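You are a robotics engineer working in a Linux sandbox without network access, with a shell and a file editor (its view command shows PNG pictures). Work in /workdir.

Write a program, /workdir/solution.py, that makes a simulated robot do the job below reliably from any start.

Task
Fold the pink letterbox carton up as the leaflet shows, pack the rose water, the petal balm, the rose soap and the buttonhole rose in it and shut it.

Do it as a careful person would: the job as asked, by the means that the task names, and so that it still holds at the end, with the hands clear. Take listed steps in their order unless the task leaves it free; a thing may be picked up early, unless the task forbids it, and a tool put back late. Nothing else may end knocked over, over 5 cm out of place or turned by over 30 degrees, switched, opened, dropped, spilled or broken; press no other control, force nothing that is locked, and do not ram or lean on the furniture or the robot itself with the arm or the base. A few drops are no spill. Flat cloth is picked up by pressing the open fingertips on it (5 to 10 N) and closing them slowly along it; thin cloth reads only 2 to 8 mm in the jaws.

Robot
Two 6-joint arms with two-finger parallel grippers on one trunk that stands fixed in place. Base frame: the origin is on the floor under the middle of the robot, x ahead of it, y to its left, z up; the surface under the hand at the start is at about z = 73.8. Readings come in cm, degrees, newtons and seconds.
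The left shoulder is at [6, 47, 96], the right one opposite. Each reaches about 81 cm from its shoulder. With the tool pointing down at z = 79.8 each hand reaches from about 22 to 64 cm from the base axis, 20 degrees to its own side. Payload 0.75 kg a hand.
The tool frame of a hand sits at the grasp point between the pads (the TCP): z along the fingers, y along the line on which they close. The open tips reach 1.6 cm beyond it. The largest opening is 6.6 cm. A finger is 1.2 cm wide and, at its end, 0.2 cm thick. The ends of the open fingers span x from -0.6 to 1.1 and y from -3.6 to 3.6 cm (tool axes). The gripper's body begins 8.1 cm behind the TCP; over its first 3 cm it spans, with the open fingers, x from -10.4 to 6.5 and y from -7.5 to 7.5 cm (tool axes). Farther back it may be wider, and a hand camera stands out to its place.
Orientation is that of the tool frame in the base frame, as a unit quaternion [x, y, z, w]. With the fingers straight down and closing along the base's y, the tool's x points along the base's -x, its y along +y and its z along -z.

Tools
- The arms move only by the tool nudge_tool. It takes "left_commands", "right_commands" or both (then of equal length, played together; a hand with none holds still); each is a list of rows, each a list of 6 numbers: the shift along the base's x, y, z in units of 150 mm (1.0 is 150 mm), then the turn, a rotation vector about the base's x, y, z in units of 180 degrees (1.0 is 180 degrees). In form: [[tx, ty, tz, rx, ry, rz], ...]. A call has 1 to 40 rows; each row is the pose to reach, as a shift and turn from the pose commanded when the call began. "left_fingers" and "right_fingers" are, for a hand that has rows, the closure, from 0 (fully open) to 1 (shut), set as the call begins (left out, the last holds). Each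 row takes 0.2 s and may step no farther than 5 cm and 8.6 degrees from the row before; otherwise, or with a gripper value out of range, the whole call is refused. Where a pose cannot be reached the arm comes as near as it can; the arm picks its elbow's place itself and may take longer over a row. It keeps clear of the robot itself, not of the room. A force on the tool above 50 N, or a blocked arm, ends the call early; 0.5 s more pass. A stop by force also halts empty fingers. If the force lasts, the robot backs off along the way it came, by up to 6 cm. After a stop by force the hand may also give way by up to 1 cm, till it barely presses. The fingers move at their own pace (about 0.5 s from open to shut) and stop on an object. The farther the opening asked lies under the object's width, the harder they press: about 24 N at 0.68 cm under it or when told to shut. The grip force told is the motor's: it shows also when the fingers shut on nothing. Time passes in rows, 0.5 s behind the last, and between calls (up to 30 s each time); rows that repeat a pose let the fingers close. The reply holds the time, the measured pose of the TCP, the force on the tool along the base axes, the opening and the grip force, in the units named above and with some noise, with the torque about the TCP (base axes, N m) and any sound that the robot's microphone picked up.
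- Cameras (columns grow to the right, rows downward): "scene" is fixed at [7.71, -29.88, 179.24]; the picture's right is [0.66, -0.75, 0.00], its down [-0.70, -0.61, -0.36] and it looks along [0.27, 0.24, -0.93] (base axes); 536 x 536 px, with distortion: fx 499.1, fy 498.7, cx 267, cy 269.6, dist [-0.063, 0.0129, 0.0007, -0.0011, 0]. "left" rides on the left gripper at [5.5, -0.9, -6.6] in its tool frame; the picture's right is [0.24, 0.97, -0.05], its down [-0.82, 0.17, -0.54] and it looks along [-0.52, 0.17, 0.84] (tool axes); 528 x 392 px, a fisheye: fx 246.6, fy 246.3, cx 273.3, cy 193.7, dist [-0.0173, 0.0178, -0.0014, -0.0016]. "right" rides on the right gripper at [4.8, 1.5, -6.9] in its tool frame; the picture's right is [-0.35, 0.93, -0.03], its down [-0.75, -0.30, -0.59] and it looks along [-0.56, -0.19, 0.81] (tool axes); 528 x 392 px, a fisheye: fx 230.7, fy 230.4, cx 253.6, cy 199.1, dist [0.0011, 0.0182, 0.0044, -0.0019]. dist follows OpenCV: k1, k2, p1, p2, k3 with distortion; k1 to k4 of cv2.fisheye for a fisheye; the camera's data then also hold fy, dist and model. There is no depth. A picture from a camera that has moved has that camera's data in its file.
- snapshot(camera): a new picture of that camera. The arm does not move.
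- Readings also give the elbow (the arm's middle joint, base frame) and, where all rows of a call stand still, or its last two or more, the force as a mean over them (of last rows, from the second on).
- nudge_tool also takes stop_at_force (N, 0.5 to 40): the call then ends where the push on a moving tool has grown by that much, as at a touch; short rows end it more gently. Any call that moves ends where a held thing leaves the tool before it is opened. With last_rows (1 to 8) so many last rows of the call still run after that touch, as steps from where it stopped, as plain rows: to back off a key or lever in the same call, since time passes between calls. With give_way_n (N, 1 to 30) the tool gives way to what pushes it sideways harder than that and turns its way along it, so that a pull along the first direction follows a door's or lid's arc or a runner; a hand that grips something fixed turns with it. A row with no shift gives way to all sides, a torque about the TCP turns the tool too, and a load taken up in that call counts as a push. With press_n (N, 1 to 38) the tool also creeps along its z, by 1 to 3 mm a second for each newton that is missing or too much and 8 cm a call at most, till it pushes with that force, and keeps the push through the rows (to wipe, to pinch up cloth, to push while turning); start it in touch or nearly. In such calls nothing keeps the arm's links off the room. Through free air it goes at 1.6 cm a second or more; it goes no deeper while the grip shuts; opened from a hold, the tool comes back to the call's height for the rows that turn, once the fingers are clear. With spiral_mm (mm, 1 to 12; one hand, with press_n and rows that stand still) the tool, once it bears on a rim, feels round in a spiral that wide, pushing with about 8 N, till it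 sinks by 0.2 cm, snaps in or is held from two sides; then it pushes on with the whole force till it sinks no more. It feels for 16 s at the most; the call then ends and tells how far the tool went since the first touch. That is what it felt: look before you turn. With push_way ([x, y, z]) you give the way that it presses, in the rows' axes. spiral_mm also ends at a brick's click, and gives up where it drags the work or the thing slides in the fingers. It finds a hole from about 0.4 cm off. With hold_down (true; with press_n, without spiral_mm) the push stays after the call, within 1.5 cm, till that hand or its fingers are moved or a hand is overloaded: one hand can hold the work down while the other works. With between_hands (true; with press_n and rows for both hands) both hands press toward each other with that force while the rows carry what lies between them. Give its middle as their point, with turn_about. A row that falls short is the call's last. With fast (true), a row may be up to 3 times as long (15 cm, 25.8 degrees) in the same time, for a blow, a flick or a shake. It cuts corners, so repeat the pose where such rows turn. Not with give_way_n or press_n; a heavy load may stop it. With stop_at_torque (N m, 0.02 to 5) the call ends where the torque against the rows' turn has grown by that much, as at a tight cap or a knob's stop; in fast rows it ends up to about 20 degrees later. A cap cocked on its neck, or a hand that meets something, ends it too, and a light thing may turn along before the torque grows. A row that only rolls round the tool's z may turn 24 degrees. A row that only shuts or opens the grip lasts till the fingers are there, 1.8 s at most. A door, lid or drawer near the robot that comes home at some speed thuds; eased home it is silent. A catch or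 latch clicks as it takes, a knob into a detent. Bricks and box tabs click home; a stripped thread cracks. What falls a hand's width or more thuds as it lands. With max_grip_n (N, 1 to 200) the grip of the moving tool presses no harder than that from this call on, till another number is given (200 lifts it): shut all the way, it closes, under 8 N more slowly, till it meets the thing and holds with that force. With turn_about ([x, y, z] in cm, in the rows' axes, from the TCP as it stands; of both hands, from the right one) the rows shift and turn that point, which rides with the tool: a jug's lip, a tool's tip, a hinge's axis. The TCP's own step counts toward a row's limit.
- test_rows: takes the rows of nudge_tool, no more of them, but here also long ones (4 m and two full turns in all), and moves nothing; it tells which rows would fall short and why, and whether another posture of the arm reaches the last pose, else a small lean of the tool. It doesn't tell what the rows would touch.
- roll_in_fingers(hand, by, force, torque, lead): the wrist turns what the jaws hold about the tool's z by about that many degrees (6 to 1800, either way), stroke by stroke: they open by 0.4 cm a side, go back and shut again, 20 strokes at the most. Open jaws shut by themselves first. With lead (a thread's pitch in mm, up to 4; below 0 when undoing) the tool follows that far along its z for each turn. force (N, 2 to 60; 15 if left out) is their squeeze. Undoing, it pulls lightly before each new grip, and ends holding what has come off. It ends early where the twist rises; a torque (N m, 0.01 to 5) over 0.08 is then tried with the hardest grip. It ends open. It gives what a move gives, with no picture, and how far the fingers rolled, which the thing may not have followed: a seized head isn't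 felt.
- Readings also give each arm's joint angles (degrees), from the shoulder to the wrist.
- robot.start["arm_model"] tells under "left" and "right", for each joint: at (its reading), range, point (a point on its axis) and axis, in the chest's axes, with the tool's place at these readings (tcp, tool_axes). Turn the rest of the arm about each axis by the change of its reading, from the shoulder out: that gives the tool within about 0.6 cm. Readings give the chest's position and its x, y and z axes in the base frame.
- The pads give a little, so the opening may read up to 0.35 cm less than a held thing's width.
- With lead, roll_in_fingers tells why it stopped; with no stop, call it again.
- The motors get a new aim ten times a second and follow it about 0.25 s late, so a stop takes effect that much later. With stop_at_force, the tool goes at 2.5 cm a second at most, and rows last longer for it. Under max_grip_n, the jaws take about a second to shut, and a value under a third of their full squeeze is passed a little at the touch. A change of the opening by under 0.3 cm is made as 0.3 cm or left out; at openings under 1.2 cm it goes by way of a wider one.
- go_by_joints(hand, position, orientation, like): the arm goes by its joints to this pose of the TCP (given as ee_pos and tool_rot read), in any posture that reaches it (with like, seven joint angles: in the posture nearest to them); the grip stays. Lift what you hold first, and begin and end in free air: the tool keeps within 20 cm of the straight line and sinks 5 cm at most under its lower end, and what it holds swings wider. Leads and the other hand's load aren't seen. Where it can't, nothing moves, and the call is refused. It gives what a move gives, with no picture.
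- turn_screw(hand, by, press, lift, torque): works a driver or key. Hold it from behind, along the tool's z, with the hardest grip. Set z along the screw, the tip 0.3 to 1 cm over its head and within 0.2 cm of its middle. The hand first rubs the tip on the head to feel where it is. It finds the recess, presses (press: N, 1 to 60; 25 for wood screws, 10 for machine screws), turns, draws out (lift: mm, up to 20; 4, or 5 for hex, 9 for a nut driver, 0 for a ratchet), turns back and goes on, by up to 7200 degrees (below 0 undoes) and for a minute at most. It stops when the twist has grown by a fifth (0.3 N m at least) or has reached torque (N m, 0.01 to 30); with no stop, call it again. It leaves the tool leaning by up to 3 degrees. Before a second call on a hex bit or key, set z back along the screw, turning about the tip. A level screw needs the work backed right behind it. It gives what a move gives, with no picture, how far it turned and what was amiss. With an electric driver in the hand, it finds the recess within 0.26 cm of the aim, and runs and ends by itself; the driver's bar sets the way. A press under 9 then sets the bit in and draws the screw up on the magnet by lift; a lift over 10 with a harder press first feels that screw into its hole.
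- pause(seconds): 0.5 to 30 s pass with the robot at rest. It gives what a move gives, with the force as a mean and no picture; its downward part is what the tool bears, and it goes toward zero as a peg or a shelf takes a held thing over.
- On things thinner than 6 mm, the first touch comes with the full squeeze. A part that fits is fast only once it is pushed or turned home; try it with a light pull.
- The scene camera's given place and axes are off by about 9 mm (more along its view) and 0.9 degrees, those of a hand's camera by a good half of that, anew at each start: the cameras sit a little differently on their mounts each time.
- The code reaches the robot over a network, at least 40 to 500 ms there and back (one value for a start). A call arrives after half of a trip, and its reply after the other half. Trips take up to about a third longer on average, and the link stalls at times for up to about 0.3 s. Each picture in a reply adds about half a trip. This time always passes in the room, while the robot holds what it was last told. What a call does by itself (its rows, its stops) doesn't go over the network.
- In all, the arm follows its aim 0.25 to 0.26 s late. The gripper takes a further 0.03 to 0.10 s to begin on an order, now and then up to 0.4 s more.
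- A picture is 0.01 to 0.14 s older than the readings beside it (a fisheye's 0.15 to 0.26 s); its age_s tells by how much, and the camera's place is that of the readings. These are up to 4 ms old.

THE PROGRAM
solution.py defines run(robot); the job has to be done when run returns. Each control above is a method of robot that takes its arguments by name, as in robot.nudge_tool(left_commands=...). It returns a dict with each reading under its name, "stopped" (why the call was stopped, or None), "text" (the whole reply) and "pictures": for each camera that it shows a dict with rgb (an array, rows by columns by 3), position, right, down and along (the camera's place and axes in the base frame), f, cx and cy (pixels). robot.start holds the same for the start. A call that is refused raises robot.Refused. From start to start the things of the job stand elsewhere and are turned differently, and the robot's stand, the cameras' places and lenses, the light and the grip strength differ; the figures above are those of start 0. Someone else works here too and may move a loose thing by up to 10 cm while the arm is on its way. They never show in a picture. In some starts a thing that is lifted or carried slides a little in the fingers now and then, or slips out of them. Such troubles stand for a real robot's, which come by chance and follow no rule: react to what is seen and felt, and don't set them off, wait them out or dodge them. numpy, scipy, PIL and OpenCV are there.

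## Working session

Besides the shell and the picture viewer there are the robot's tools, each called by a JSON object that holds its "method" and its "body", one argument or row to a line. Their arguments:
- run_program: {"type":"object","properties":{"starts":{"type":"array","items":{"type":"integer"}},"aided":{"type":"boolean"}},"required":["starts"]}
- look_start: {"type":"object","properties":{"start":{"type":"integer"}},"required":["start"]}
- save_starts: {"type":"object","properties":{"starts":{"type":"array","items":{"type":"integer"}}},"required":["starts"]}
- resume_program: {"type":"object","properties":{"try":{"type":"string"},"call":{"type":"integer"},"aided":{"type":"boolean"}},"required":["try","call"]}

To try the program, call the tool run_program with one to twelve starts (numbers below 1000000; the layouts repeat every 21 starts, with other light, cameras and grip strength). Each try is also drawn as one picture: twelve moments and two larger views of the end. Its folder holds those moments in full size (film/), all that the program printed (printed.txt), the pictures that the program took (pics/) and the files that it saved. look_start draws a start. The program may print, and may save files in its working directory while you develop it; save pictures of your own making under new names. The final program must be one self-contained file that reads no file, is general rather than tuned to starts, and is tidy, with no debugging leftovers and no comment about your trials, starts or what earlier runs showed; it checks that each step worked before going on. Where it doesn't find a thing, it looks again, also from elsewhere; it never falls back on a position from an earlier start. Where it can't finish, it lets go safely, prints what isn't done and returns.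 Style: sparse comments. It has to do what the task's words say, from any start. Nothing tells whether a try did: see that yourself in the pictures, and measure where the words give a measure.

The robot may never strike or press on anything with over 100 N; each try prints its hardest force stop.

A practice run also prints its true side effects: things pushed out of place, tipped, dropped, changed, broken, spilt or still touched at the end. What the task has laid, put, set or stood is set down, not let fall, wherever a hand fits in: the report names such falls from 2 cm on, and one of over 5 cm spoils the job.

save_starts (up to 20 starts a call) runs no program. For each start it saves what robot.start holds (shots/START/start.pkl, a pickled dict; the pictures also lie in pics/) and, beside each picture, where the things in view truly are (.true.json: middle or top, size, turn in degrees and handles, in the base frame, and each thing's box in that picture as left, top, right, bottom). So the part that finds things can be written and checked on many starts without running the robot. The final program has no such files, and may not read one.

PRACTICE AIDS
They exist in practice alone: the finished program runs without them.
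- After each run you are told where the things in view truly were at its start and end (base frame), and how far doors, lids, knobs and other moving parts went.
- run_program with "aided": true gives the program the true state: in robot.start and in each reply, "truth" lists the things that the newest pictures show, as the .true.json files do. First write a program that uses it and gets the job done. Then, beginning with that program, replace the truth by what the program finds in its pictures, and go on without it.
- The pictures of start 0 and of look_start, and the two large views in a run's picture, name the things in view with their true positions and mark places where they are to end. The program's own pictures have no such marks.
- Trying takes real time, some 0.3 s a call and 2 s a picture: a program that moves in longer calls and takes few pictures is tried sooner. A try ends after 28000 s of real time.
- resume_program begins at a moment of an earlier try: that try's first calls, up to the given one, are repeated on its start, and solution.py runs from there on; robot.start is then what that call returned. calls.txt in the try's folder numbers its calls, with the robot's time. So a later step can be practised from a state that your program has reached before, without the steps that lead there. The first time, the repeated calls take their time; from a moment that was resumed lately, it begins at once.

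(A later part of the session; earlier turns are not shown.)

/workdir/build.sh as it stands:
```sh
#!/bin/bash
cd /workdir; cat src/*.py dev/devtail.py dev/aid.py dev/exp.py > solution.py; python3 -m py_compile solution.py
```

```bash
cd /workdir && cat src/h_job.py src/i_fold.py
```

```text
# ---------------------------------------------------------------- working on the carton

FLAT = Carton((0, 0, 0), 0)


class Hand:
    """An arm at work. Its waypoints (place, axes, push) are given in the carton's frame."""

    def __init__(self, job, name):
        self.job, self.name, self.arm = job, name, job.rig.arms[name]
        self.holds = None

    @property
    def other(self):
        return self.job.hands[HANDS[self.name == HANDS[0]]]

    def here(self, up=0.0, back=0.0, push=(0, 0, 0)):
        p, R = self.arm.aim
        return *self.job.carton.to_local(p + up * UP - back * R[:, 2], R), vec(*push)

    def move(self, *path, jaws=None, grip=None, other=None, braced=False, **options):
        """Go along the path. The other hand may follow a path of its own, or brace the carton against the pushes."""
        c = self.job.carton
        if braced:
            other = [self.other.here(push=(-push[0], -push[1], self.other.arm.force[2])) for _, _, push in path]
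        paths = {hand.name: [(*c.to_base(p, R), c.R @ push) for p, R, push in way] for hand, way in ((self, path), (self.other, other)) if way}
        if jaws is not None:
            options['fingers'] = {self.name: 1 - min(jaws, OPEN) / OPEN}
        if jaws is not None or grip:
            options['max_grip_n'] = grip or 200
        why = self.job.rig.move(paths, **{'step': 1, **options})
        if why:
            raise Missed(why)

    def travel(self, goal, *path, height=9.0, step=2.5, **options):
        c = self.job.carton
        route = self.arm.route(c.to_base(*goal[:2]), c.origin[2] + height)
        self.move(*[self.job.fixed(*pose) for pose in route], *path, step=step, **options)

    def pinch(self, least=0.1, most=0.6, grip=None):
        self.move(self.here(), jaws=0, grip=grip, rest=6 if grip else 3)
        if not least < self.arm.opening < most:
            raise Missed(f'the jaws shut to {self.arm.opening} cm')

    def let_go(self, jaws, *path, step=1.5):
        self.move(*[self.here()] * 3, *path, jaws=jaws, step=step)

    def hold_down(self, point, R, force=30):
        """Press the carton on the table with the open fingertips."""
        if self.holds == point:
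            return
        self.release()
        self.travel(tip_at(point + 2.5 * UP, R), jaws=OPEN)
        self.holds = point
        self.move(tip_at(point + 0.7 * UP, R), tip_at(point + 0.6 * UP, R, push=-0.5 * force * UP), step=0.7)
        self.move(self.here(push=-np.clip(1.5 * force - self.arm.load, 0.5 * force, 1.2 * force) * UP))

    def hold_front_wall(self):
        if self.holds == 'wall':
            return
        self.release()
        self.travel(self.job.tip((0, -7.8, 7)), jaws=3.5)
        self.move(self.job.tip((0, -7.8, 3.4)))
        self.holds = 'wall'
        self.pinch(0.6, 1.2)

    def release(self):
        """Stop holding the carton and rise clear of it."""
        if self.holds:
            self.move(self.here(push=3 * UP))
            self.let_go(3 if self.holds == 'wall' else OPEN, self.here(up=7))
        self.holds = None

    def park(self):
        self.release()
        try:
            if np.linalg.norm(self.arm.aim[0] - parked(self.name)[0]) > 1:
                self.travel(self.job.fixed(*parked(self.name)), height=18, step=4, jaws=OPEN)
        except Missed:
            self.back_off()
            self.job.rig.go(self.name, parked(self.name))

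    def back_off(self):
        """Let go, get into free air whatever has happened, and make the commanded pose known again."""
        rig, arm, self.holds = self.job.rig, self.arm, None
        p, R = arm.pose
        rig.move({self.name: (p, R)})
        rig.move({self.name: (p, R)}, fingers={self.name: max(0, 1 - (arm.opening + 2) / OPEN)}, max_grip_n=200, rest=3)
        p = p + 4 * unit(UP - R[:, 2])
        rig.move({self.name: [(p, R), (p + 6 * UP, R)]}, step=1.5)
        rig.go(self.name, within_reach(self.name, (p + 7 * UP, R), 57))


class Job:
    """What is known about the work, and what its steps share."""

    def __init__(self, rig, carton):
        self.rig, self.carton, self.views, self.gifts = rig, carton, [], {}
        self.near = 1 if cos(carton.yaw) < 0 else -1
        self.hands = {name: Hand(self, name) for name in HANDS}
        self.fore, self.rear = (self.hands[name] for name in HANDS[::self.near])

    def angle(self, *creases):
        return sum(self.carton.angles[name] for name in creases)

    def axes(self, z):
        """Tool axes with the fingers along z and the hand camera on the robot's side."""
        return frame(z, self.near * X)

    def tip(self, point, tilt=0.0, finger=0.0, push=(0, 0, 0)):
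        """Waypoint with the fingers tipped toward the lid, for the fingertip that stands that far toward the lid."""
        return tip_at(vec(*point), self.axes(lean(Y, tilt)), -self.near * finger, push)

    def fixed(self, p, R, push=(0, 0, 0)):
        """Waypoint for a pose and a push in the base frame."""
        return *self.carton.to_local(p, R), vec(*push) @ self.carton.R

    def look(self, expected=None, moved=1.5):
        """See where the carton is and how the creases stand that are expected at about these angles."""
        self.views = [self.rig.view(camera) for camera in ('scene', *HANDS)]
        self.carton = track(self.views, self.carton, expected or {}, moved)

    def look_around(self):
        """Clear the view and see where the carton and the gifts are."""
        for hand in self.hands.values():
            hand.release()
        for hand in self.hands.values():
            hand.park()
        self.look()
        self.gifts = find_gifts(self.views, self.carton)

    def back_off(self):
        for hand in sorted(self.hands.values(), key=lambda hand: bool(hand.holds)):
            hand.back_off()

    def insist(self, what, act, expected, done, tries=4):
        """Attempt a step until it is seen to be done."""
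        for attempt in range(tries):
            try:
                act(attempt)
            except Missed as why:
                print(f'{what}: {why}')
                self.back_off()
            self.look(expected)
            if done():
                return
        raise Failed(f'could not {what}')

    def until(self, what, remaining, act, rounds=6):
        """Deal with the gifts that are seen to remain until there are none."""
        for _ in range(rounds):
            names = remaining()
            if not names:
                return
            try:
                for name in names:
                    act(name)
            except Missed as why:
                print(f'{what}: {why}')
                self.back_off()
        raise Failed(f'could not {what}')


# ---------------------------------------------------------------- folding

def sign(s):
    return '+' if s > 0 else '-'


def facing(normal, toward):
    """Tool axes with the jaws closing along the normal."""
    z = unit(toward - normal * (toward @ normal))
    return np.column_stack([np.cross(normal, z), normal, z])


def pry(job, hand, edge, way, force, arc, attempt):
    """Catch an edge that lies on the table with one pad and lift it along an arc of (rise, advance, tilt)."""
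    def pad(advance, rise=0.0, tilt=10, push=(0, 0, 0)):
        return job.tip(edge + advance * w + rise * UP, way * tilt, -2.97 * way, push)

    w, gap, force = way * Y, 0.6 + 0.3 * attempt, force * (1 + attempt / 3)
    across = np.cross(UP, unit((edge - job.carton.local(shoulder(hand.name))) * [1, 1, 0]))
    across *= 2 * np.sign(across @ w)
    hand.travel(pad(-gap, 2), jaws=5.94)
    hand.move(pad(-gap), pad(-gap, push=-4 * UP), pad(-gap, push=3 * w - 4 * UP), pad(0, push=3 * w - 4 * UP),
              pad(0, push=max(4, force) * w - 3 * UP + across), step=0.4, braced=True)
    hand.move(*[pad(0, push=force * w - UP + across)] * 2, *[pad(d, h, tilt, force * w + across) for h, d, tilt in arc],
              step=arc[-1][0] / 17, rest=8, jaws=0, grip=force + 1.5)
    return pad


def hold_blank(job):
    job.rear.hold_down((0, 6, 0), frame(lean(-Y, 35), Y))


def hold_tray(job):
    job.fore.hold_down((0, 0, 0), job.axes(lean(vec(-0.4 * job.near, 1, 0), 22)))


def raise_side(job, s):
    """Break a side's crease by its ear, then fold it far enough over that it springs back to upright."""
    hand, wall, ear = job.fore, 'side' + sign(s), 'front ear' + sign(s)

    def by_ear(a, force=0):
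        shape = FLAT.folded({wall: a, ear: 72})
        p = shape.on(ear, 13.8 * s, -11.4)
        R = facing(-job.near * shape.poses[ear][1][:, 2], rot(Y, -0.45 * s * a) @ lean(Y, 18))
        return tip_at(p, R, 0, force * unit(np.cross(-s * Y, p - 10.15 * s * X)))

    def behind(a, r=4.5, inward=0, down=0, yaw=0):
        p = FLAT.folded({wall: a}).on(wall, (10.15 + r) * s, -6.2, -HALF) + 0.6 * sin(yaw) * s * X
        R = facing(-job.near * s * rot(UP, s * yaw) @ X, lean(Y, 18 - yaw / 8 + (s != job.near) * max(0, 70 - a) / 8))
        return tip_at(p, R, -2.64 * job.near, (-inward * s, 0, -down))

    def start(attempt):
        hold_blank(job)
        if job.angle(ear) < 20:
            pad = pry(job, hand, vec(12.6 * s, -13.8, 0), 1, 2, ((1.04, 0.09, 10), (1.85, 0.29, 16), (2.63, 0.61, 23), (3.18, 0.91, 28)), attempt)
            hand.move(pad(-1, 3, 28), jaws=5.94, braced=True)
        else:
            hand.travel(job.tip((12.6 * s, -14.8, 3), 28, -2.97), jaws=5.94)
        hand.move(*[job.tip((12.6 * s, y, 1.1), 28, -2.97) for y in (-14.8, -12.8)], by_ear(0))
        hand.pinch(grip=14)
        hand.move(*[by_ear(a, 5) for a in (3, 10, 20, 30)], *[by_ear(a, 4) for a in (40, 50, 65)], step=0.6, rest=8, braced=True)
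        hand.move(by_ear(45), braced=True)
        hand.let_go(1.7, hand.here(back=4), hand.here(back=4, up=4))

    def overfold(attempt):
        hold_blank(job)
        now = job.angle(wall)
        hand.travel(behind(now - 14, 5.8), height=10, step=1.5, jaws=5.3)
        hand.move(*[behind(a, r, 3) for a, r in ((15, 4.5), (35, 4.3), (50, 4), (70, 3.5)) if a > now - 25], behind(86, 3, 3), braced=True)
        if job.angle(ear) > 0:
            hand.move(*[behind(88, 3, 3, yaw=yaw) for yaw in (30, 55, 76)], rest=3, braced=True)
            hand.move(*[behind(88, 3, 3, yaw=yaw) for yaw in (55, 30)], braced=True)
        end = 158 + 4 * attempt
        hand.move(behind(90, 4.5, 3), behind(110, 4.5, 4, 2), behind(125, 4.5, 5, 5), behind(142, 4.5, 5, 11), behind(end, 4.5, 5, 18),
                  step=0.6, braced=True)
        short = hand.arm.pose[0][2] - hand.arm.aim[0][2]
        hand.move(behind(end, 4.5, 5, 18 + np.clip(12 * short, -6, 12)), rest=22, braced=True)
        print('  side', short.round(2), (hand.arm.pose[0][2] - hand.arm.aim[0][2]).round(2), hand.arm.load, tr())  # dev
        hand.move(*[behind(a) for a in (140, 120, 100, 80, 65)], braced=True)
        hand.move(hand.here(up=7), step=2)

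    job.insist('lift a side', start, {wall: 28, ear: 40}, lambda: job.angle(wall) > 15)
    job.insist('stand a side up', overfold, {wall: 90, ear: -4, 'back ear' + sign(s): -7}, lambda: job.angle(wall) > 85)


def fold_ear(job, end, s):
    """Sweep an ear in, far enough that it springs back to square."""
    wall, ear = 'side' + sign(s), f'{end} ear' + sign(s)
    hand, k, hold = (job.fore, -1, lambda: hold_blank(job)) if end == 'front' else (job.rear, 1, lambda: press_front_wall(job))

    def behind(a):
        yaw = np.clip(0.75 * a, -10, 97)
        R = frame(lean(-k * Y, 8 + max(a, 0) / 11), vec(-s * sin(yaw), k * cos(yaw), 0))
        return tip_at(FLAT.folded({wall: 88, ear: a}).on(ear, 11.2 * s, 12.1 * k, -0.25), R, 1.5 * k * s)

    def sweep(attempt):
        hold()
        start = min(job.angle(ear) - 20, 55)
        hand.travel(behind(start), jaws=3)
        hand.move(*[behind(a) for a in (0, 25, 50, 70, 90, 110, 130, 153 + 7 * k + 5 * attempt) if a > start], rest=20)
        hand.move(*[behind(a) for a in (120, 95, 72)], step=1.5)
        hand.move(hand.here(up=9), step=2)

    job.insist(f'fold a {end} ear in', sweep, {ear: 86}, lambda: job.angle(ear) > 80 + 4 * k)


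def fold_front(job):
    """Raise the front wall and roll its top and inner wall in over the ears until the tabs sit in their slots."""
    hand, locked = job.fore, {'front': 89.5, 'top': 85, 'inner': 94, 'side+': 90, 'side-': 90, 'front ear+': 90, 'front ear-': 90}

    def curled(a, t):
        return FLAT.folded({'front': a, 'top': t / 2, 'inner': t / 2})

    def by_end(a, t):
        shape = curled(a, t)
        return tip_at(shape.on('inner', 0, -18), job.axes(shape.poses['inner'][1][:, 1]))

    def over(a, t, tilt=20, jaws=5.6, along=3.9, down=0):
        return job.tip(curled(a, t).on('inner', 0, -14.2 - along, -0.2), tilt, jaws / 2, -down * UP)

    def start(attempt):
        hold_blank(job)
        if job.angle('front', 'top', 'inner') < 15:
            pad = pry(job, hand, vec(0, -19.3, 0), 1, 6, ((1, 0.05, 10), (2, 0.3, 10), (2.9, 0.7, 10), (3.5, 1.2, 10), (3.9, 2, 14)), attempt)
            hand.move(pad(-1, 3, 30), jaws=5.94, braced=True)
        else:
            hand.travel(job.tip((0, -20.3, 3), 30, -2.97), jaws=5.94)
        hand.move(*[job.tip((0, y, 0.75), 35, -2.97) for y in (-20.3, -18.5)], by_end(5, 50), step=0.7)
        hand.pinch(grip=20)
        hand.move(by_end(30, 40), by_end(50, 40), by_end(70, 35), by_end(85, 25), step=0.6, rest=5)
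        hand.move(by_end(55, 25))
        hand.let_go(2.6, hand.here(back=4.5))

    def rolled():
        return job.angle('front') > 84 and job.angle('top', 'inner') > 170

    def roll():
        hold_blank(job)
        curl = job.angle('top', 'inner')
        hand.travel(over(job.angle('front') - 3, curl - 13), height=12, jaws=5.6)
        hand.move(*[over(a, max(t, curl), down=down) for a, t, down in ((60, 30, 0), (80, 50, 0), (85, 70, 0), (87, 90, 3))],
                  over(88, 120, 12, down=5), step=0.8)
        hand.move(over(88, 140, 6, 4.2, 4.3, 7), step=0.5, jaws=4.2)
        hand.move(over(89, 155, 2, 3, 4.5, 7), step=0.5, jaws=3)
        hand.move(job.tip((0, -7.8, 1.8)), step=0.5, rest=4, jaws=0)
        hand.holds = 'wall'
        hand.move(hand.here(), job.tip((0, -7.8, 1), push=-16 * UP), step=0.2, rest=5, grip=6)
        print('  slid', job.carton.local(hand.arm.tip()), hand.arm.opening, tr())  # dev
        hand.release()
        job.look(locked)

    def lock(attempt):
        if not rolled():
            roll()
        if rolled():
            hand.travel(job.tip((0, -7.6, 7)), height=7, jaws=0)
            hand.move(job.tip((0, -7.6, 5.7)), job.tip((0, -7.6, 5.6), push=-15 * UP), step=0.5, rest=15)
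            print('  press', job.carton.local(hand.arm.tip()), hand.arm.load, tr())  # dev
            hand.move(job.tip((0, -7.6, 5.7)), job.tip((0, -7.6, 9)))

    job.insist('lift the front wall', start, {'front': 38, 'top': 24, 'inner': 6}, lambda: job.angle('front') > 22)
    job.insist('lock the front wall', lock, locked, rolled)


def press_front_wall(job):
    job.fore.hold_front_wall()
    job.fore.move(job.fore.here(push=-12 * UP))


def by_flap(job, back, lid, flap, along=2.7, x=0.0, lift=0.0):
    """Waypoint with the jaws on the flap; the lid's angle counts from the table."""
    shape = FLAT.folded({'back': back, 'lid': lid - back, 'flap': flap})
    return tip_at(shape.on('flap', x * job.near, 28.7 + along), job.axes(-shape.poses['flap'][1][:, 1]), 0, lift * UP)


def take_flap(job, x=0.0):
    now = job.angle('back'), job.angle('back', 'lid'), job.angle('flap')
    job.rear.travel(by_flap(job, *now, 8, x), by_flap(job, *now, x=x), height=12, step=2, jaws=5.5)
    job.rear.pinch()


def raise_back(job):
    """Pull the back wall up by the lid, which breaks the creases of both."""
    hand, x = job.rear, -4 * job.near

    def pull(attempt):
        hold_tray(job)
        if job.angle('back', 'lid', 'flap') > 40:
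            take_flap(job, 6)
        else:
            if job.angle('back', 'lid') < 4:
                arc = [(h, h * h / 38, max(10, 3.5 * h - 21)) for h in (1, 2, 4, 6, 8, 10, 12, 14)]
                pad = pry(job, hand, vec(x, 33.2, 0), -1, 3, arc, attempt)
                hand.move(*[hand.here()] * 3, pad(-5.3, 16.2, 28), pad(-1, 1, 35), jaws=5.94, braced=True)
            else:
                hand.travel(job.tip((x, 34.2, 1), -35, 2.97), height=14, jaws=5.94)
            hand.move(job.tip((x, 31.7, 1), -40, 2.97), by_flap(job, 0, 20, 25, x=-4), by_flap(job, 0, 35, 10, x=-4), by_flap(job, 0, 50, 0, x=6))
            hand.pinch()
        hand.move(by_flap(job, 0, 70, 0, x=6), by_flap(job, 0, 88, 0, x=6))
        hand.move(*[by_flap(job, a, 88, 0, x=6, lift=6 * cos(a)) for a in (10, 30, 50)], by_flap(job, 70, 100, -12, x=6, lift=5),
                  by_flap(job, 86, 108, -22, x=6, lift=8), step=0.6, rest=10)
        hand.move(by_flap(job, 60, 90, 0, x=6), by_flap(job, 48, 70, 0, x=6), by_flap(job, 45, 60, 0, x=6), step=1.5)
        hand.let_go(OPEN, hand.here(back=5))

    job.insist('raise the back wall', pull, {'back': 37, 'lid': 23, 'flap': 0}, lambda: job.angle('back') > 20)


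def bend_wing(job, s):
    """Pinch a wing of the raised lid and roll it in."""
    hand, wing = job.rear, 'wing' + sign(s)

    def on_wing(a, r=3.1, back=0):
        t, R = FLAT.folded(job.carton.angles).poses['lid']
        out, tilt = vec(s * cos(a), 0, sin(a)), 6 + a / 10
        return tip_at(t + R @ (vec(9.7 * s, 25.1 + back, 0) + r * out), R @ frame(-cos(tilt) * Y - sin(tilt) * out, s * job.near * out))

    def roll(attempt):
        hold_tray(job)
        now = job.angle(wing)
        hand.travel(on_wing(now, 3.6, 8), on_wing(now, 3.6, 5), on_wing(now), height=22, step=2, jaws=OPEN)
        hand.pinch()
        hand.move(*[on_wing(a) for a in range(25, 126, 25) if a > now], rest=10)
        hand.move(on_wing(100), on_wing(75))
        hand.move(on_wing(75), on_wing(70, 3.6, 8), step=2.5, jaws=2)

    job.insist('bend a wing in', roll, {wing: 68, 'back': 37, 'lid': 23}, lambda: job.angle(wing) > 50)


def bend_flap(job):
    """Fold the flap in while laying the lid back. The flap stays springy, for that is what keeps the lid shut."""
    hand = job.rear

    def fold(attempt):
        hold_tray(job)
        take_flap(job)
        lowering = [by_flap(job, *shape) for shape in ((18, 38, 18), (3, 15, 45)) if shape[1] < job.angle('back', 'lid')]
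        hand.move(*lowering, by_flap(job, 0, 3, 75), by_flap(job, 0, 1, 100), by_flap(job, 0, 1, 122 + 4 * attempt), rest=15)
        hand.move(by_flap(job, 0, 1, 100), by_flap(job, 0, 2, 75))
        hand.let_go(3, by_flap(job, 0, 2, 75, 11))

    job.insist('bend the flap in', fold, {'back': 1, 'lid': 8, 'flap': 66},
               lambda: job.angle('flap') > 56 and job.angle('back', 'lid') < 28)


def crease_wing(job, s):
    """Press a wing over on to the lying lid, so that it springs back to square."""
    hand, wing = job.rear, 'wing' + sign(s)

    def outside(out, height, down=0.0, above=0.0):
        R = frame(lean(s * X, np.degrees(np.arcsin((height - 0.6) / 6))), Y)
        return tip_at(vec((9.7 + out) * s, 22.5, HALF + height + above), R, 3 * np.sign(s * R[0, 1]), -down * UP)

    def behind(a, down=0.0):
        return outside(3.2 * cos(a), 3.2 * sin(a) + 0.2, down)

    def press(attempt):
        hold_tray(job)
        hand.travel(outside(3.3, 3, above=7), outside(3.3, 3), step=1.5, jaws=6)
        hand.move(*[behind(a) for a in (70, 90, 110, 130, 150)], behind(170, 3 + 6 * attempt), step=0.7, rest=20)
        hand.move(behind(140), behind(110), behind(85), outside(1, 3, above=9), step=1.5)

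    job.insist('crease a wing', press, {wing: 93, 'lid': 5}, lambda: job.angle(wing) > 85)
```

```bash
cd /workdir && cat src/j_pack.py src/k_shut.py src/l_run.py src/b_carton.py && ./build.sh
```

```text
# ---------------------------------------------------------------- moving the gifts and the carton

def carry(job, name, goal, height):
    """Take a gift to a (middle, direction) and set it down there."""
    def at(middle, R, up=0.0):
        return job.fixed(*gripping(name, middle + up * UP, R))

    _, width, _, force = GIFTS[name]
    for _ in range(4):
        middle, along = job.gifts[name]
        plan = plan_grip(name, job.gifts[name], goal, job.carton)
        if plan[0] > 400:
            raise Missed(f'the {name} is out of reach')
        hand, take, lay = job.hands[plan[1]], *plan[2:]
        hand.other.park()
        hand.travel(at(middle, take, 6), height=14, step=4, jaws=OPEN)
        job.rig.settle(hand.name, within=0.3)
        job.gifts[name] = locate_gift(name, job.rig.view(hand.name), middle, job.carton)
        twist = {BALM: 0, ROSE: wrap(job.gifts[name][1] - along)}.get(name, wrap(2 * (job.gifts[name][1] - along)) / 2)
        if np.linalg.norm(job.gifts[name][0] - middle) < 1.5 and abs(twist) < 12:
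            break
    else:
        raise Missed(f'the {name} is not where it seemed')
    middle, take = job.gifts[name][0], rot(UP, twist) @ take
    hand.move(at(middle, take, 4), at(middle, take), step=1.2, jaws=width + 3)
    hand.pinch(0.85 * width - 0.3, 1.1 * width + 0.4, force)
    jaws = hand.arm.opening + 1
    try:
        hand.travel(at(goal[0], lay, height - 2), height=height)
        job.rig.settle(hand.name)
        hand.move(at(goal[0], lay))
    except Missed:
        if hand.arm.opening > jaws - 1.4:
            job.rig.go(hand.name, gripping(name, middle + 12 * UP, take))
            hand.move(at(middle, take))
        raise
    hand.let_go(jaws, at(goal[0], lay, 9))
    job.gifts[name] = goal


def footprint(name, middle, along):
    """A gift as a row of discs: their middles and their radius."""
    length, width = GIFTS[name][:2]
    radius = max(width, 4.4 * (name == ROSE)) / 2
    return middle[:2] + np.linspace(radius - length / 2, length / 2 - radius, 5)[:, None] * [cos(along), sin(along)], radius


def clearance(areas):
    """Function that tells how far points lie from the convex hulls of some sets of points."""
    free = np.ones((260, 400), np.uint8)
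    for points in areas:
        cv2.fillConvexPoly(free, cv2.convexHull(np.round(2 * points[:, 1::-1] + [200, 40]).astype(np.int32)), 0)
    distance = cv2.distanceTransform(free, cv2.DIST_L2, 5) / 2
    return lambda points: sample(distance, 2 * points[None, :, ::-1] + [200, 40]).min()


def sliding(carton, goal, n):
    return [Carton(carton.origin + (goal.origin - carton.origin) * t, carton.yaw + wrap(goal.yaw - carton.yaw) * t, carton.angles)
            for t in np.linspace(0, 1, n + 1)]


def work_place(job, stage):
    """Where the arms can best fold the carton's front (stage 0) or its back (1), and the room that the fingers need there."""
    c = job.carton
    x = np.clip(c.origin[0], 42, 43.5 - stage)
    place = Carton((x, job.near * (4.5 + 1.3 * (x - 42)) * (1 - stage), c.origin[2]), 90 + job.near * (90 - 9 * stage), c.angles)
    boxes = [(-4, 4, -25, 0), (-18, 18, -20, 0)] if stage == 0 else [(-7, 0, 0, 39), (-15, 15, -11, 15)]
    return place, [np.array([place.at(x * job.near, y, 0) for x in box[:2] for y in box[2:]]) for box in boxes]


def room_needed(job, stage):
    place, areas = work_place(job, stage)
    return areas + [np.array([c.on(name, x, y) for x, y in PANELS[name][3]]) for c in sliding(job.carton, place, 12) for name in NAMES]


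def free_spot(job, name, stage):
    """The nearest place on bare table where a gift is out of the way."""
    middle, along = job.gifts[name]
    others = [footprint(other, *lying)[0] for other, lying in job.gifts.items() if other != name]
    now, later, apart = clearance(room_needed(job, stage)), clearance(room_needed(job, 1)), clearance(others)
    known = clearance([np.vstack([*others, middle[:2], *(area[:, :2] for area in room_needed(job, 0))])])
    bare = bare_table(job.views, job.carton)
    spots = []
    for x in range(30, 66, 2):
        for y in range(-60, 61, 2):
            for twist in {BALM: (0,), ROSE: (0, -45, 45, -90, 90)}.get(name, (0, -45, 45, 90)):
                spot = vec(x, y, job.carton.origin[2]), along + twist
                discs, radius = footprint(name, *spot)
                if now(discs) > radius + 2.2 and apart(discs) > radius + 6:
                    doubt = max(known(disc[None]) for disc in discs[::2]) + 15 * (1 - bare(discs, radius + 2))
                    spots.append((np.linalg.norm(spot[0] - middle) + abs(twist) / 20 + 0.3 * doubt ** 2 + 25 * (later(discs) < radius + 2.2), spot))
    for _, spot in sorted(spots, key=lambda spot: spot[0])[:40]:
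        if plan_grip(name, job.gifts[name], spot, job.carton)[0] < 150:
            return spot
    raise Missed(f'there is no room for the {name}')


def make_room(job, stage):
    """Put the gifts aside that lie where the carton is to go."""
    def in_the_way():
        job.look_around()
        distance = clearance(room_needed(job, stage))
        return [name for name, lying in job.gifts.items() for discs, radius in [footprint(name, *lying)] if distance(discs) < radius + 1]

    job.until('make room', in_the_way, lambda name: carry(job, name, free_spot(job, name, stage), 8.5))


def towing(job, hand, place, creases):
    """Waypoints on which the corner of a fingertip catches in one of the creases (X, Y, direction across) and takes the carton along."""
    def option(x, y, across, R):
        point = vec(x * job.near, y, 0.3)
        way = job.carton.local(place.at(*point)) - point + 1e-3
        corner = R @ (vec(0.48, 0.2, 0) * np.sign(-R[2]))
        tips = [c.at(*point - 0.5 * np.sign(way @ across) * across) - corner for c in sliding(job.carton, place, 6)]
        ahead = job.carton.R @ unit(way)
        end = tips[-1] + 0.4 * ahead
        stops = [(tips[0] + 3 * UP, 0 * UP), (tips[0], 0 * UP), (tips[0], -8 * UP), *[(p, 4 * ahead - 8 * UP) for p in tips],
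                 *[(end, force * UP) for force in (-8, -6, -3, 0, 3)], (end + 1.5 * UP, 0 * UP)]
        cost = sum(strain(hand.name, *tip_at(p, R)[:2]) for p in tips) - abs(unit(way) @ across) + R[2, 2] - abs(y - 6) / 50
        return cost, [job.fixed(*tip_at(p, R, 0, push)) for p, push in stops]

    leans = [frame(lean(vec(x, -SIDE[hand.name]), tilt), -X) for x in (1, -1) for tilt in (24, 32, 40)]
    return min((option(*crease, R) for crease in creases for R in leans), key=lambda option: option[0])[1]


def slide(job, stage):
    """Slide the carton to its place under a fingertip of each hand."""
    place = work_place(job, stage)[0]

    def drag(attempt):
        fore = towing(job, job.fore, place, [(0, 8.15, Y)] if stage else [(0, -8.15, Y), (-10.15, -5, X), (10.15, -5, X)])
        rear = towing(job, job.rear, place, [(-4, 28.7, Y), (-9.7, 25, X), (-9.7, 17, X), (-6, 13.45, Y)][:4 - 3 * stage])
        job.rear.travel(rear[0], step=4, height=12, jaws=0)
        job.fore.travel(fore[0], step=4, height=12, jaws=0)
        job.fore.move(*fore[1:], other=rear[1:])
        job.carton = place
        job.fore.move(job.fore.here(up=8), job.tip((0, -17, 12), 10), other=[job.rear.here(up=10)], step=3)

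    def there():
        return (abs(job.carton.origin - place.origin)[:2] < [0.8, 1.5]).all() and abs(wrap(job.carton.yaw - place.yaw)) < 2.5

    make_room(job, stage)
    if not there():
        job.insist('slide the carton into reach', drag, {}, there, tries=5)


def pack(job):
    def slot(layout, name):
        return job.carton.at(*layout[name][:2], 0.45), job.carton.yaw + layout[name][2]

    def unpacked():
        job.look_around()
        return [name for name in GIFTS if np.linalg.norm((job.gifts[name][0] - slot(layout, name)[0])[:2]) > 2.5]

    job.look_around()
    layout = min(arrangements(), key=lambda layout: sum(plan_grip(name, job.gifts[name], slot(layout, name), job.carton)[0] for name in GIFTS))
    job.until('pack', unpacked, lambda name: carry(job, name, slot(layout, name), 10))


# ---------------------------------------------------------------- shutting the lid

def raise_lid(job):
    """Lift the lid by its flap, scoop the shut fingers under it and push the back wall up."""
    hand = job.rear

    def under_lid(a, r):
        return job.tip((0, 13.45 + r * cos(a), 0.4 + r * sin(a)), -48)

    def behind_wall(a, tilt, force=0):
        return job.tip(FLAT.folded({'back': a}).on('back', 0, 12.35, -0.3), -tilt, 0, -force * Y)

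    def lift(attempt):
        job.fore.hold_front_wall()
        take_flap(job)
        hand.move(*[by_flap(job, 0, a, 54, x=3) for a in (25, 50, 70 + 4 * attempt)], step=1.5, rest=5)
        hand.move(by_flap(job, 0, 50, 58, x=3), by_flap(job, 0, 25, 85), step=1.5)
        hand.move(by_flap(job, 0, 22, 66), step=1.5)
        hand.let_go(3, by_flap(job, 0, 22, 66, 8))

    def scoop(attempt):
        job.fore.hold_front_wall()
        hand.travel(job.tip((0, 35, 10), -40), job.tip((0, 32, 2.5), -48), under_lid(8, 13), height=13, step=1.5, jaws=0)
        hand.move(under_lid(25, 13), under_lid(45, 12.5), under_lid(70, 10), under_lid(82, 6), job.tip((0, 15.3, 2), -48),
                  job.tip((0, 14.6, 0.25), -45), job.tip((0, 13, 0.25), -45))
        hand.move(behind_wall(20, 45, 1), behind_wall(45, 48, 1), behind_wall(72, 55, 2), behind_wall(86, 58, 2), step=0.6, rest=10, braced=True)
        hand.move(behind_wall(60, 55), behind_wall(40, 55), job.tip((0, 17, 6), -65), step=1.2, braced=True)

    if job.angle('back', 'lid') < 14:
        job.insist('lift the lid', lift, {'back': 2, 'lid': 20, 'flap': 64}, lambda: job.angle('back', 'lid') > 11)
    if job.angle('back') < 22:
        job.insist('push the back wall up', scoop, {'back': 35, 'lid': 31}, lambda: job.angle('back') > 22)


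def shut_lid(job):
    """The rear hand brings back wall and lid over with its open jaws; the fore hand tucks the flap in and presses the lid home."""
    fore, rear = job.fore, job.rear

    def at(y, z, tilt=50, down=0):
        return job.tip((0, y, z), tilt, 0, -down * UP)

    def behind(a, tilt, force=0):
        return job.tip(FLAT.folded({'back': a}).on('back', 0, 12.15, -0.3), -tilt, OPEN / 2, -force * Y)

    def on_flap(ajar, flap, force, along=3.7, off=0):
        shape = FLAT.folded({'back': 87, 'lid': 93 - ajar, 'flap': flap})
        return job.tip(shape.on('flap', 0, 28.7 + along, -0.35 - off), 50, 0, force * Y)

    def shut(attempt):
        raise_lid(job)
        fore.release()
        fore.travel(at(-11, 4), at(-8.6, 4), step=1.5, jaws=0)
        if attempt:
            rear.travel(at(24, 8, -70), height=12)
        rear.move(*[at(16.5, 6.8, -74)] * 2, behind(48, 74), jaws=OPEN)
        rear.move(behind(70, 72, 1), behind(82, 62, 1), behind(84, 45, 1), behind(85, 32), step=0.6, braced=True)
        fore.move(at(-12, 5), at(-13, 10))
        job.look({'back': 86.5, 'lid': 70.5, 'flap': 64})
        ajar, flap = 180 - job.angle('back', 'lid'), job.angle('flap')
        if not 16 < ajar < 32:
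            raise Missed('the lid does not come down')
        fore.move(on_flap(ajar, flap - 3, 0, off=1), on_flap(ajar, 80, 1), step=0.8)
        fore.move(on_flap(ajar, 95, 1.5), on_flap(23, 112, 2), other=[behind(86, 32, 1), behind(86, 31, 2)], step=0.5)
        fore.move(on_flap(18, 112, 2, 3.3), on_flap(13, 104, 2, 2.5), other=[behind(86, 26, 2), behind(87, 21, 2)], step=0.4)
        fore.move(at(-9, 7, 45), at(-9, 11, 45), at(-5.5, 11, 45), at(-5.8, 5.6, 45), at(-5.8, 5.6, 45, 1.5), step=0.8, rest=3)
        rear.move(behind(70, 30), at(18, 16, -30))
        fore.move(at(-6, 8, 45), at(-13, 15, 45))

    job.insist('shut the lid', shut, {'back': 88, 'lid': 92, 'flap': 87}, lambda: job.angle('back', 'lid') > 175 and job.angle('back') > 80)


# ---------------------------------------------------------------- the job

def fold(job):
    near, far = job.near, -job.near
    slide(job, 0)
    for s in (far, near):
        raise_side(job, s)
    for s in (near, far):
        fold_ear(job, 'front', s)
    fold_front(job)
    slide(job, 1)
    for s in (near, far):
        fold_ear(job, 'back', s)
    raise_back(job)
    for s in (near, far):
        bend_wing(job, s)
    bend_flap(job)
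    for s in (far, near):
        crease_wing(job, s)


def run(robot):
    rig = Rig(robot)
    try:
        job = Job(rig, calibrate(rig))
    except Failed as why:
        print(f'Nothing is done: {why}.')
        return
    steps = {'folding the carton': fold, 'packing the gifts': pack, 'shutting the lid': shut_lid}
    for k, step in enumerate(steps.values()):
        try:
            step(job)
        except (Failed, Missed) as why:
            job.back_off()
            print(f'Not done: {", ".join(list(steps)[k:])} ({why}).')
            return
    print('The carton is folded, packed and shut.')
# ---------------------------------------------------------------- the carton
# Carton frame: origin under the middle of its bottom, +Y toward the lid, Z up. '+' and '-' name the two X sides.

HALF = 0.14


def blank_panels():
    """name: (parent, point on its crease, crease axis, outline), as the blank lies flat."""
    def both(half):
        return half + [(-x, y) for x, y in half[::-1]]

    panels = {
        'bottom': (None, (0, 0), (1, 0), both([(10.15, -8.15), (10.15, 8.15)])),
        'front': ('bottom', (0, -8.15), (-1, 0), both([(10.2, -13.5), (10.2, -8.15)])),
        'top': ('front', (0, -13.5), (-1, 0), both([(9.9, -14.2), (9.9, -13.5)])),
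        'inner': ('top', (0, -14.2), (-1, 0),
                  both([(3.9, -19.3), (4.1, -19.6), (7.1, -19.6), (7.3, -19.3), (9.55, -19.3), (9.9, -14.2)])),
        'back': ('bottom', (0, 8.15), (1, 0), both([(10.2, 8.15), (10.2, 13.45)])),
        'lid': ('back', (0, 13.45), (1, 0), both([(9.7, 13.45), (9.7, 28.7)])),
        'flap': ('lid', (0, 28.7), (1, 0), both([(9.2, 28.7), (8.0, 33.2)]))}
    paired = {
        'side': ('bottom', (10.15, 0), (0, -1), [(10.15, -7.8), (15.45, -7.8), (15.45, 7.8), (10.15, 7.8)]),
        'front ear': ('side', (0, -7.8), (-1, 0), [(10.5, -7.8), (10.5, -13.8), (14.25, -13.8), (15.15, -11.85), (15.15, -7.8)]),
        'back ear': ('side', (0, 7.8), (1, 0), [(15.3, 7.8), (15.3, 11.85), (14.3, 13.8), (10.5, 13.8), (10.5, 7.8)]),
        'wing': ('lid', (9.7, 0), (0, -1), [(9.7, 13.95), (11.0, 14.6), (12.6, 16.2), (14.2, 18.9), (14.2, 26.3), (9.7, 28.0)])}
    for s, sign in ((1, '+'), (-1, '-')):
        for name, (parent, at, axis, outline) in paired.items():
            panels[name + sign] = (parent + sign * (parent == 'side'), (s * at[0], at[1]), (axis[0], s * axis[1]),
                                   [(s * x, y) for x, y in outline][::s])
    return panels


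PANELS = blank_panels()
NAMES = list(PANELS)
OUTLINES = [np.array(panel[3], np.float32) for panel in PANELS.values()]


def edge_samples(step=0.5):
    """Points along the outlines and slots: panel number, place, outward normal, whether on a crease."""
    slots = [(0, np.array([(c - 1.8, -7.8), (c - 1.8, -7.35), (c + 1.8, -7.35), (c + 1.8, -7.8)])) for c in (5.6, -5.6)]
    rows = []
    for k, (panel, loop) in enumerate(list(enumerate(OUTLINES)) + slots):
        for a, b in zip(loop, np.roll(loop, -1, 0)):
            n = max(1, int(np.linalg.norm(b - a) / step))
            out = unit([b[1] - a[1], a[0] - b[0]])
            for t in (np.arange(n) + 0.5) / n:
                p = a + (b - a) * t
                beyond = tuple(map(float, p + 0.03 * out))
                crease = k < len(OUTLINES) and any(cv2.pointPolygonTest(o, beyond, False) > 0 for o in OUTLINES)
                rows.append([panel, *p, 0, *out, 0, crease])
    rows = np.array(rows)
    return rows[:, 0].astype(int), rows[:, 1:4], rows[:, 4:7], rows[:, 7] > 0


EDGE_PANEL, EDGE_AT, EDGE_OUT, EDGE_CREASE = edge_samples()


class Carton:
    """Where the carton stands and how far each crease is folded."""

    def __init__(self, origin, yaw, angles=None):
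        self.origin, self.yaw, self.R = vec(*origin), yaw, rot(UP, yaw)
        self.angles = {name: 0.0 for name in NAMES[1:]} | (angles or {})
        self.poses = {'bottom': (self.origin + HALF * UP, self.R)}
        for name in NAMES[1:]:
            parent, at, axis, _ = PANELS[name]
            (t, R), fold, o = self.poses[parent], rot((*axis, 0), self.angles[name]), vec(*at, 0)
            self.poses[name] = (t + R @ (o - fold @ o), R @ fold)

    def folded(self, angles):
        return Carton(self.origin, self.yaw, self.angles | angles)

    def at(self, x, y, z):
        return self.origin + self.R @ vec(x, y, z)

    def way(self, x, y, z=0):
        return self.R @ vec(x, y, z)

    def local(self, points):
        return (points - self.origin) @ self.R

    def to_base(self, p, R):
        return self.at(*p), self.R @ R

    def to_local(self, p, R):
        return self.local(p), self.R.T @ R

    def on(self, name, x, y, z=0):
        t, R = self.poses[name]
        return t + R @ vec(x, y, z)

    def edges(self):
        """Edge samples in the base frame: place, outward normal and the panel's normal."""
        t = np.array([self.poses[n][0] for n in NAMES])[EDGE_PANEL]
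        R = np.array([self.poses[n][1] for n in NAMES])[EDGE_PANEL]
        return t + np.einsum('nij,nj->ni', R, EDGE_AT), np.einsum('nij,nj->ni', R, EDGE_OUT), R[:, :, 2]
```

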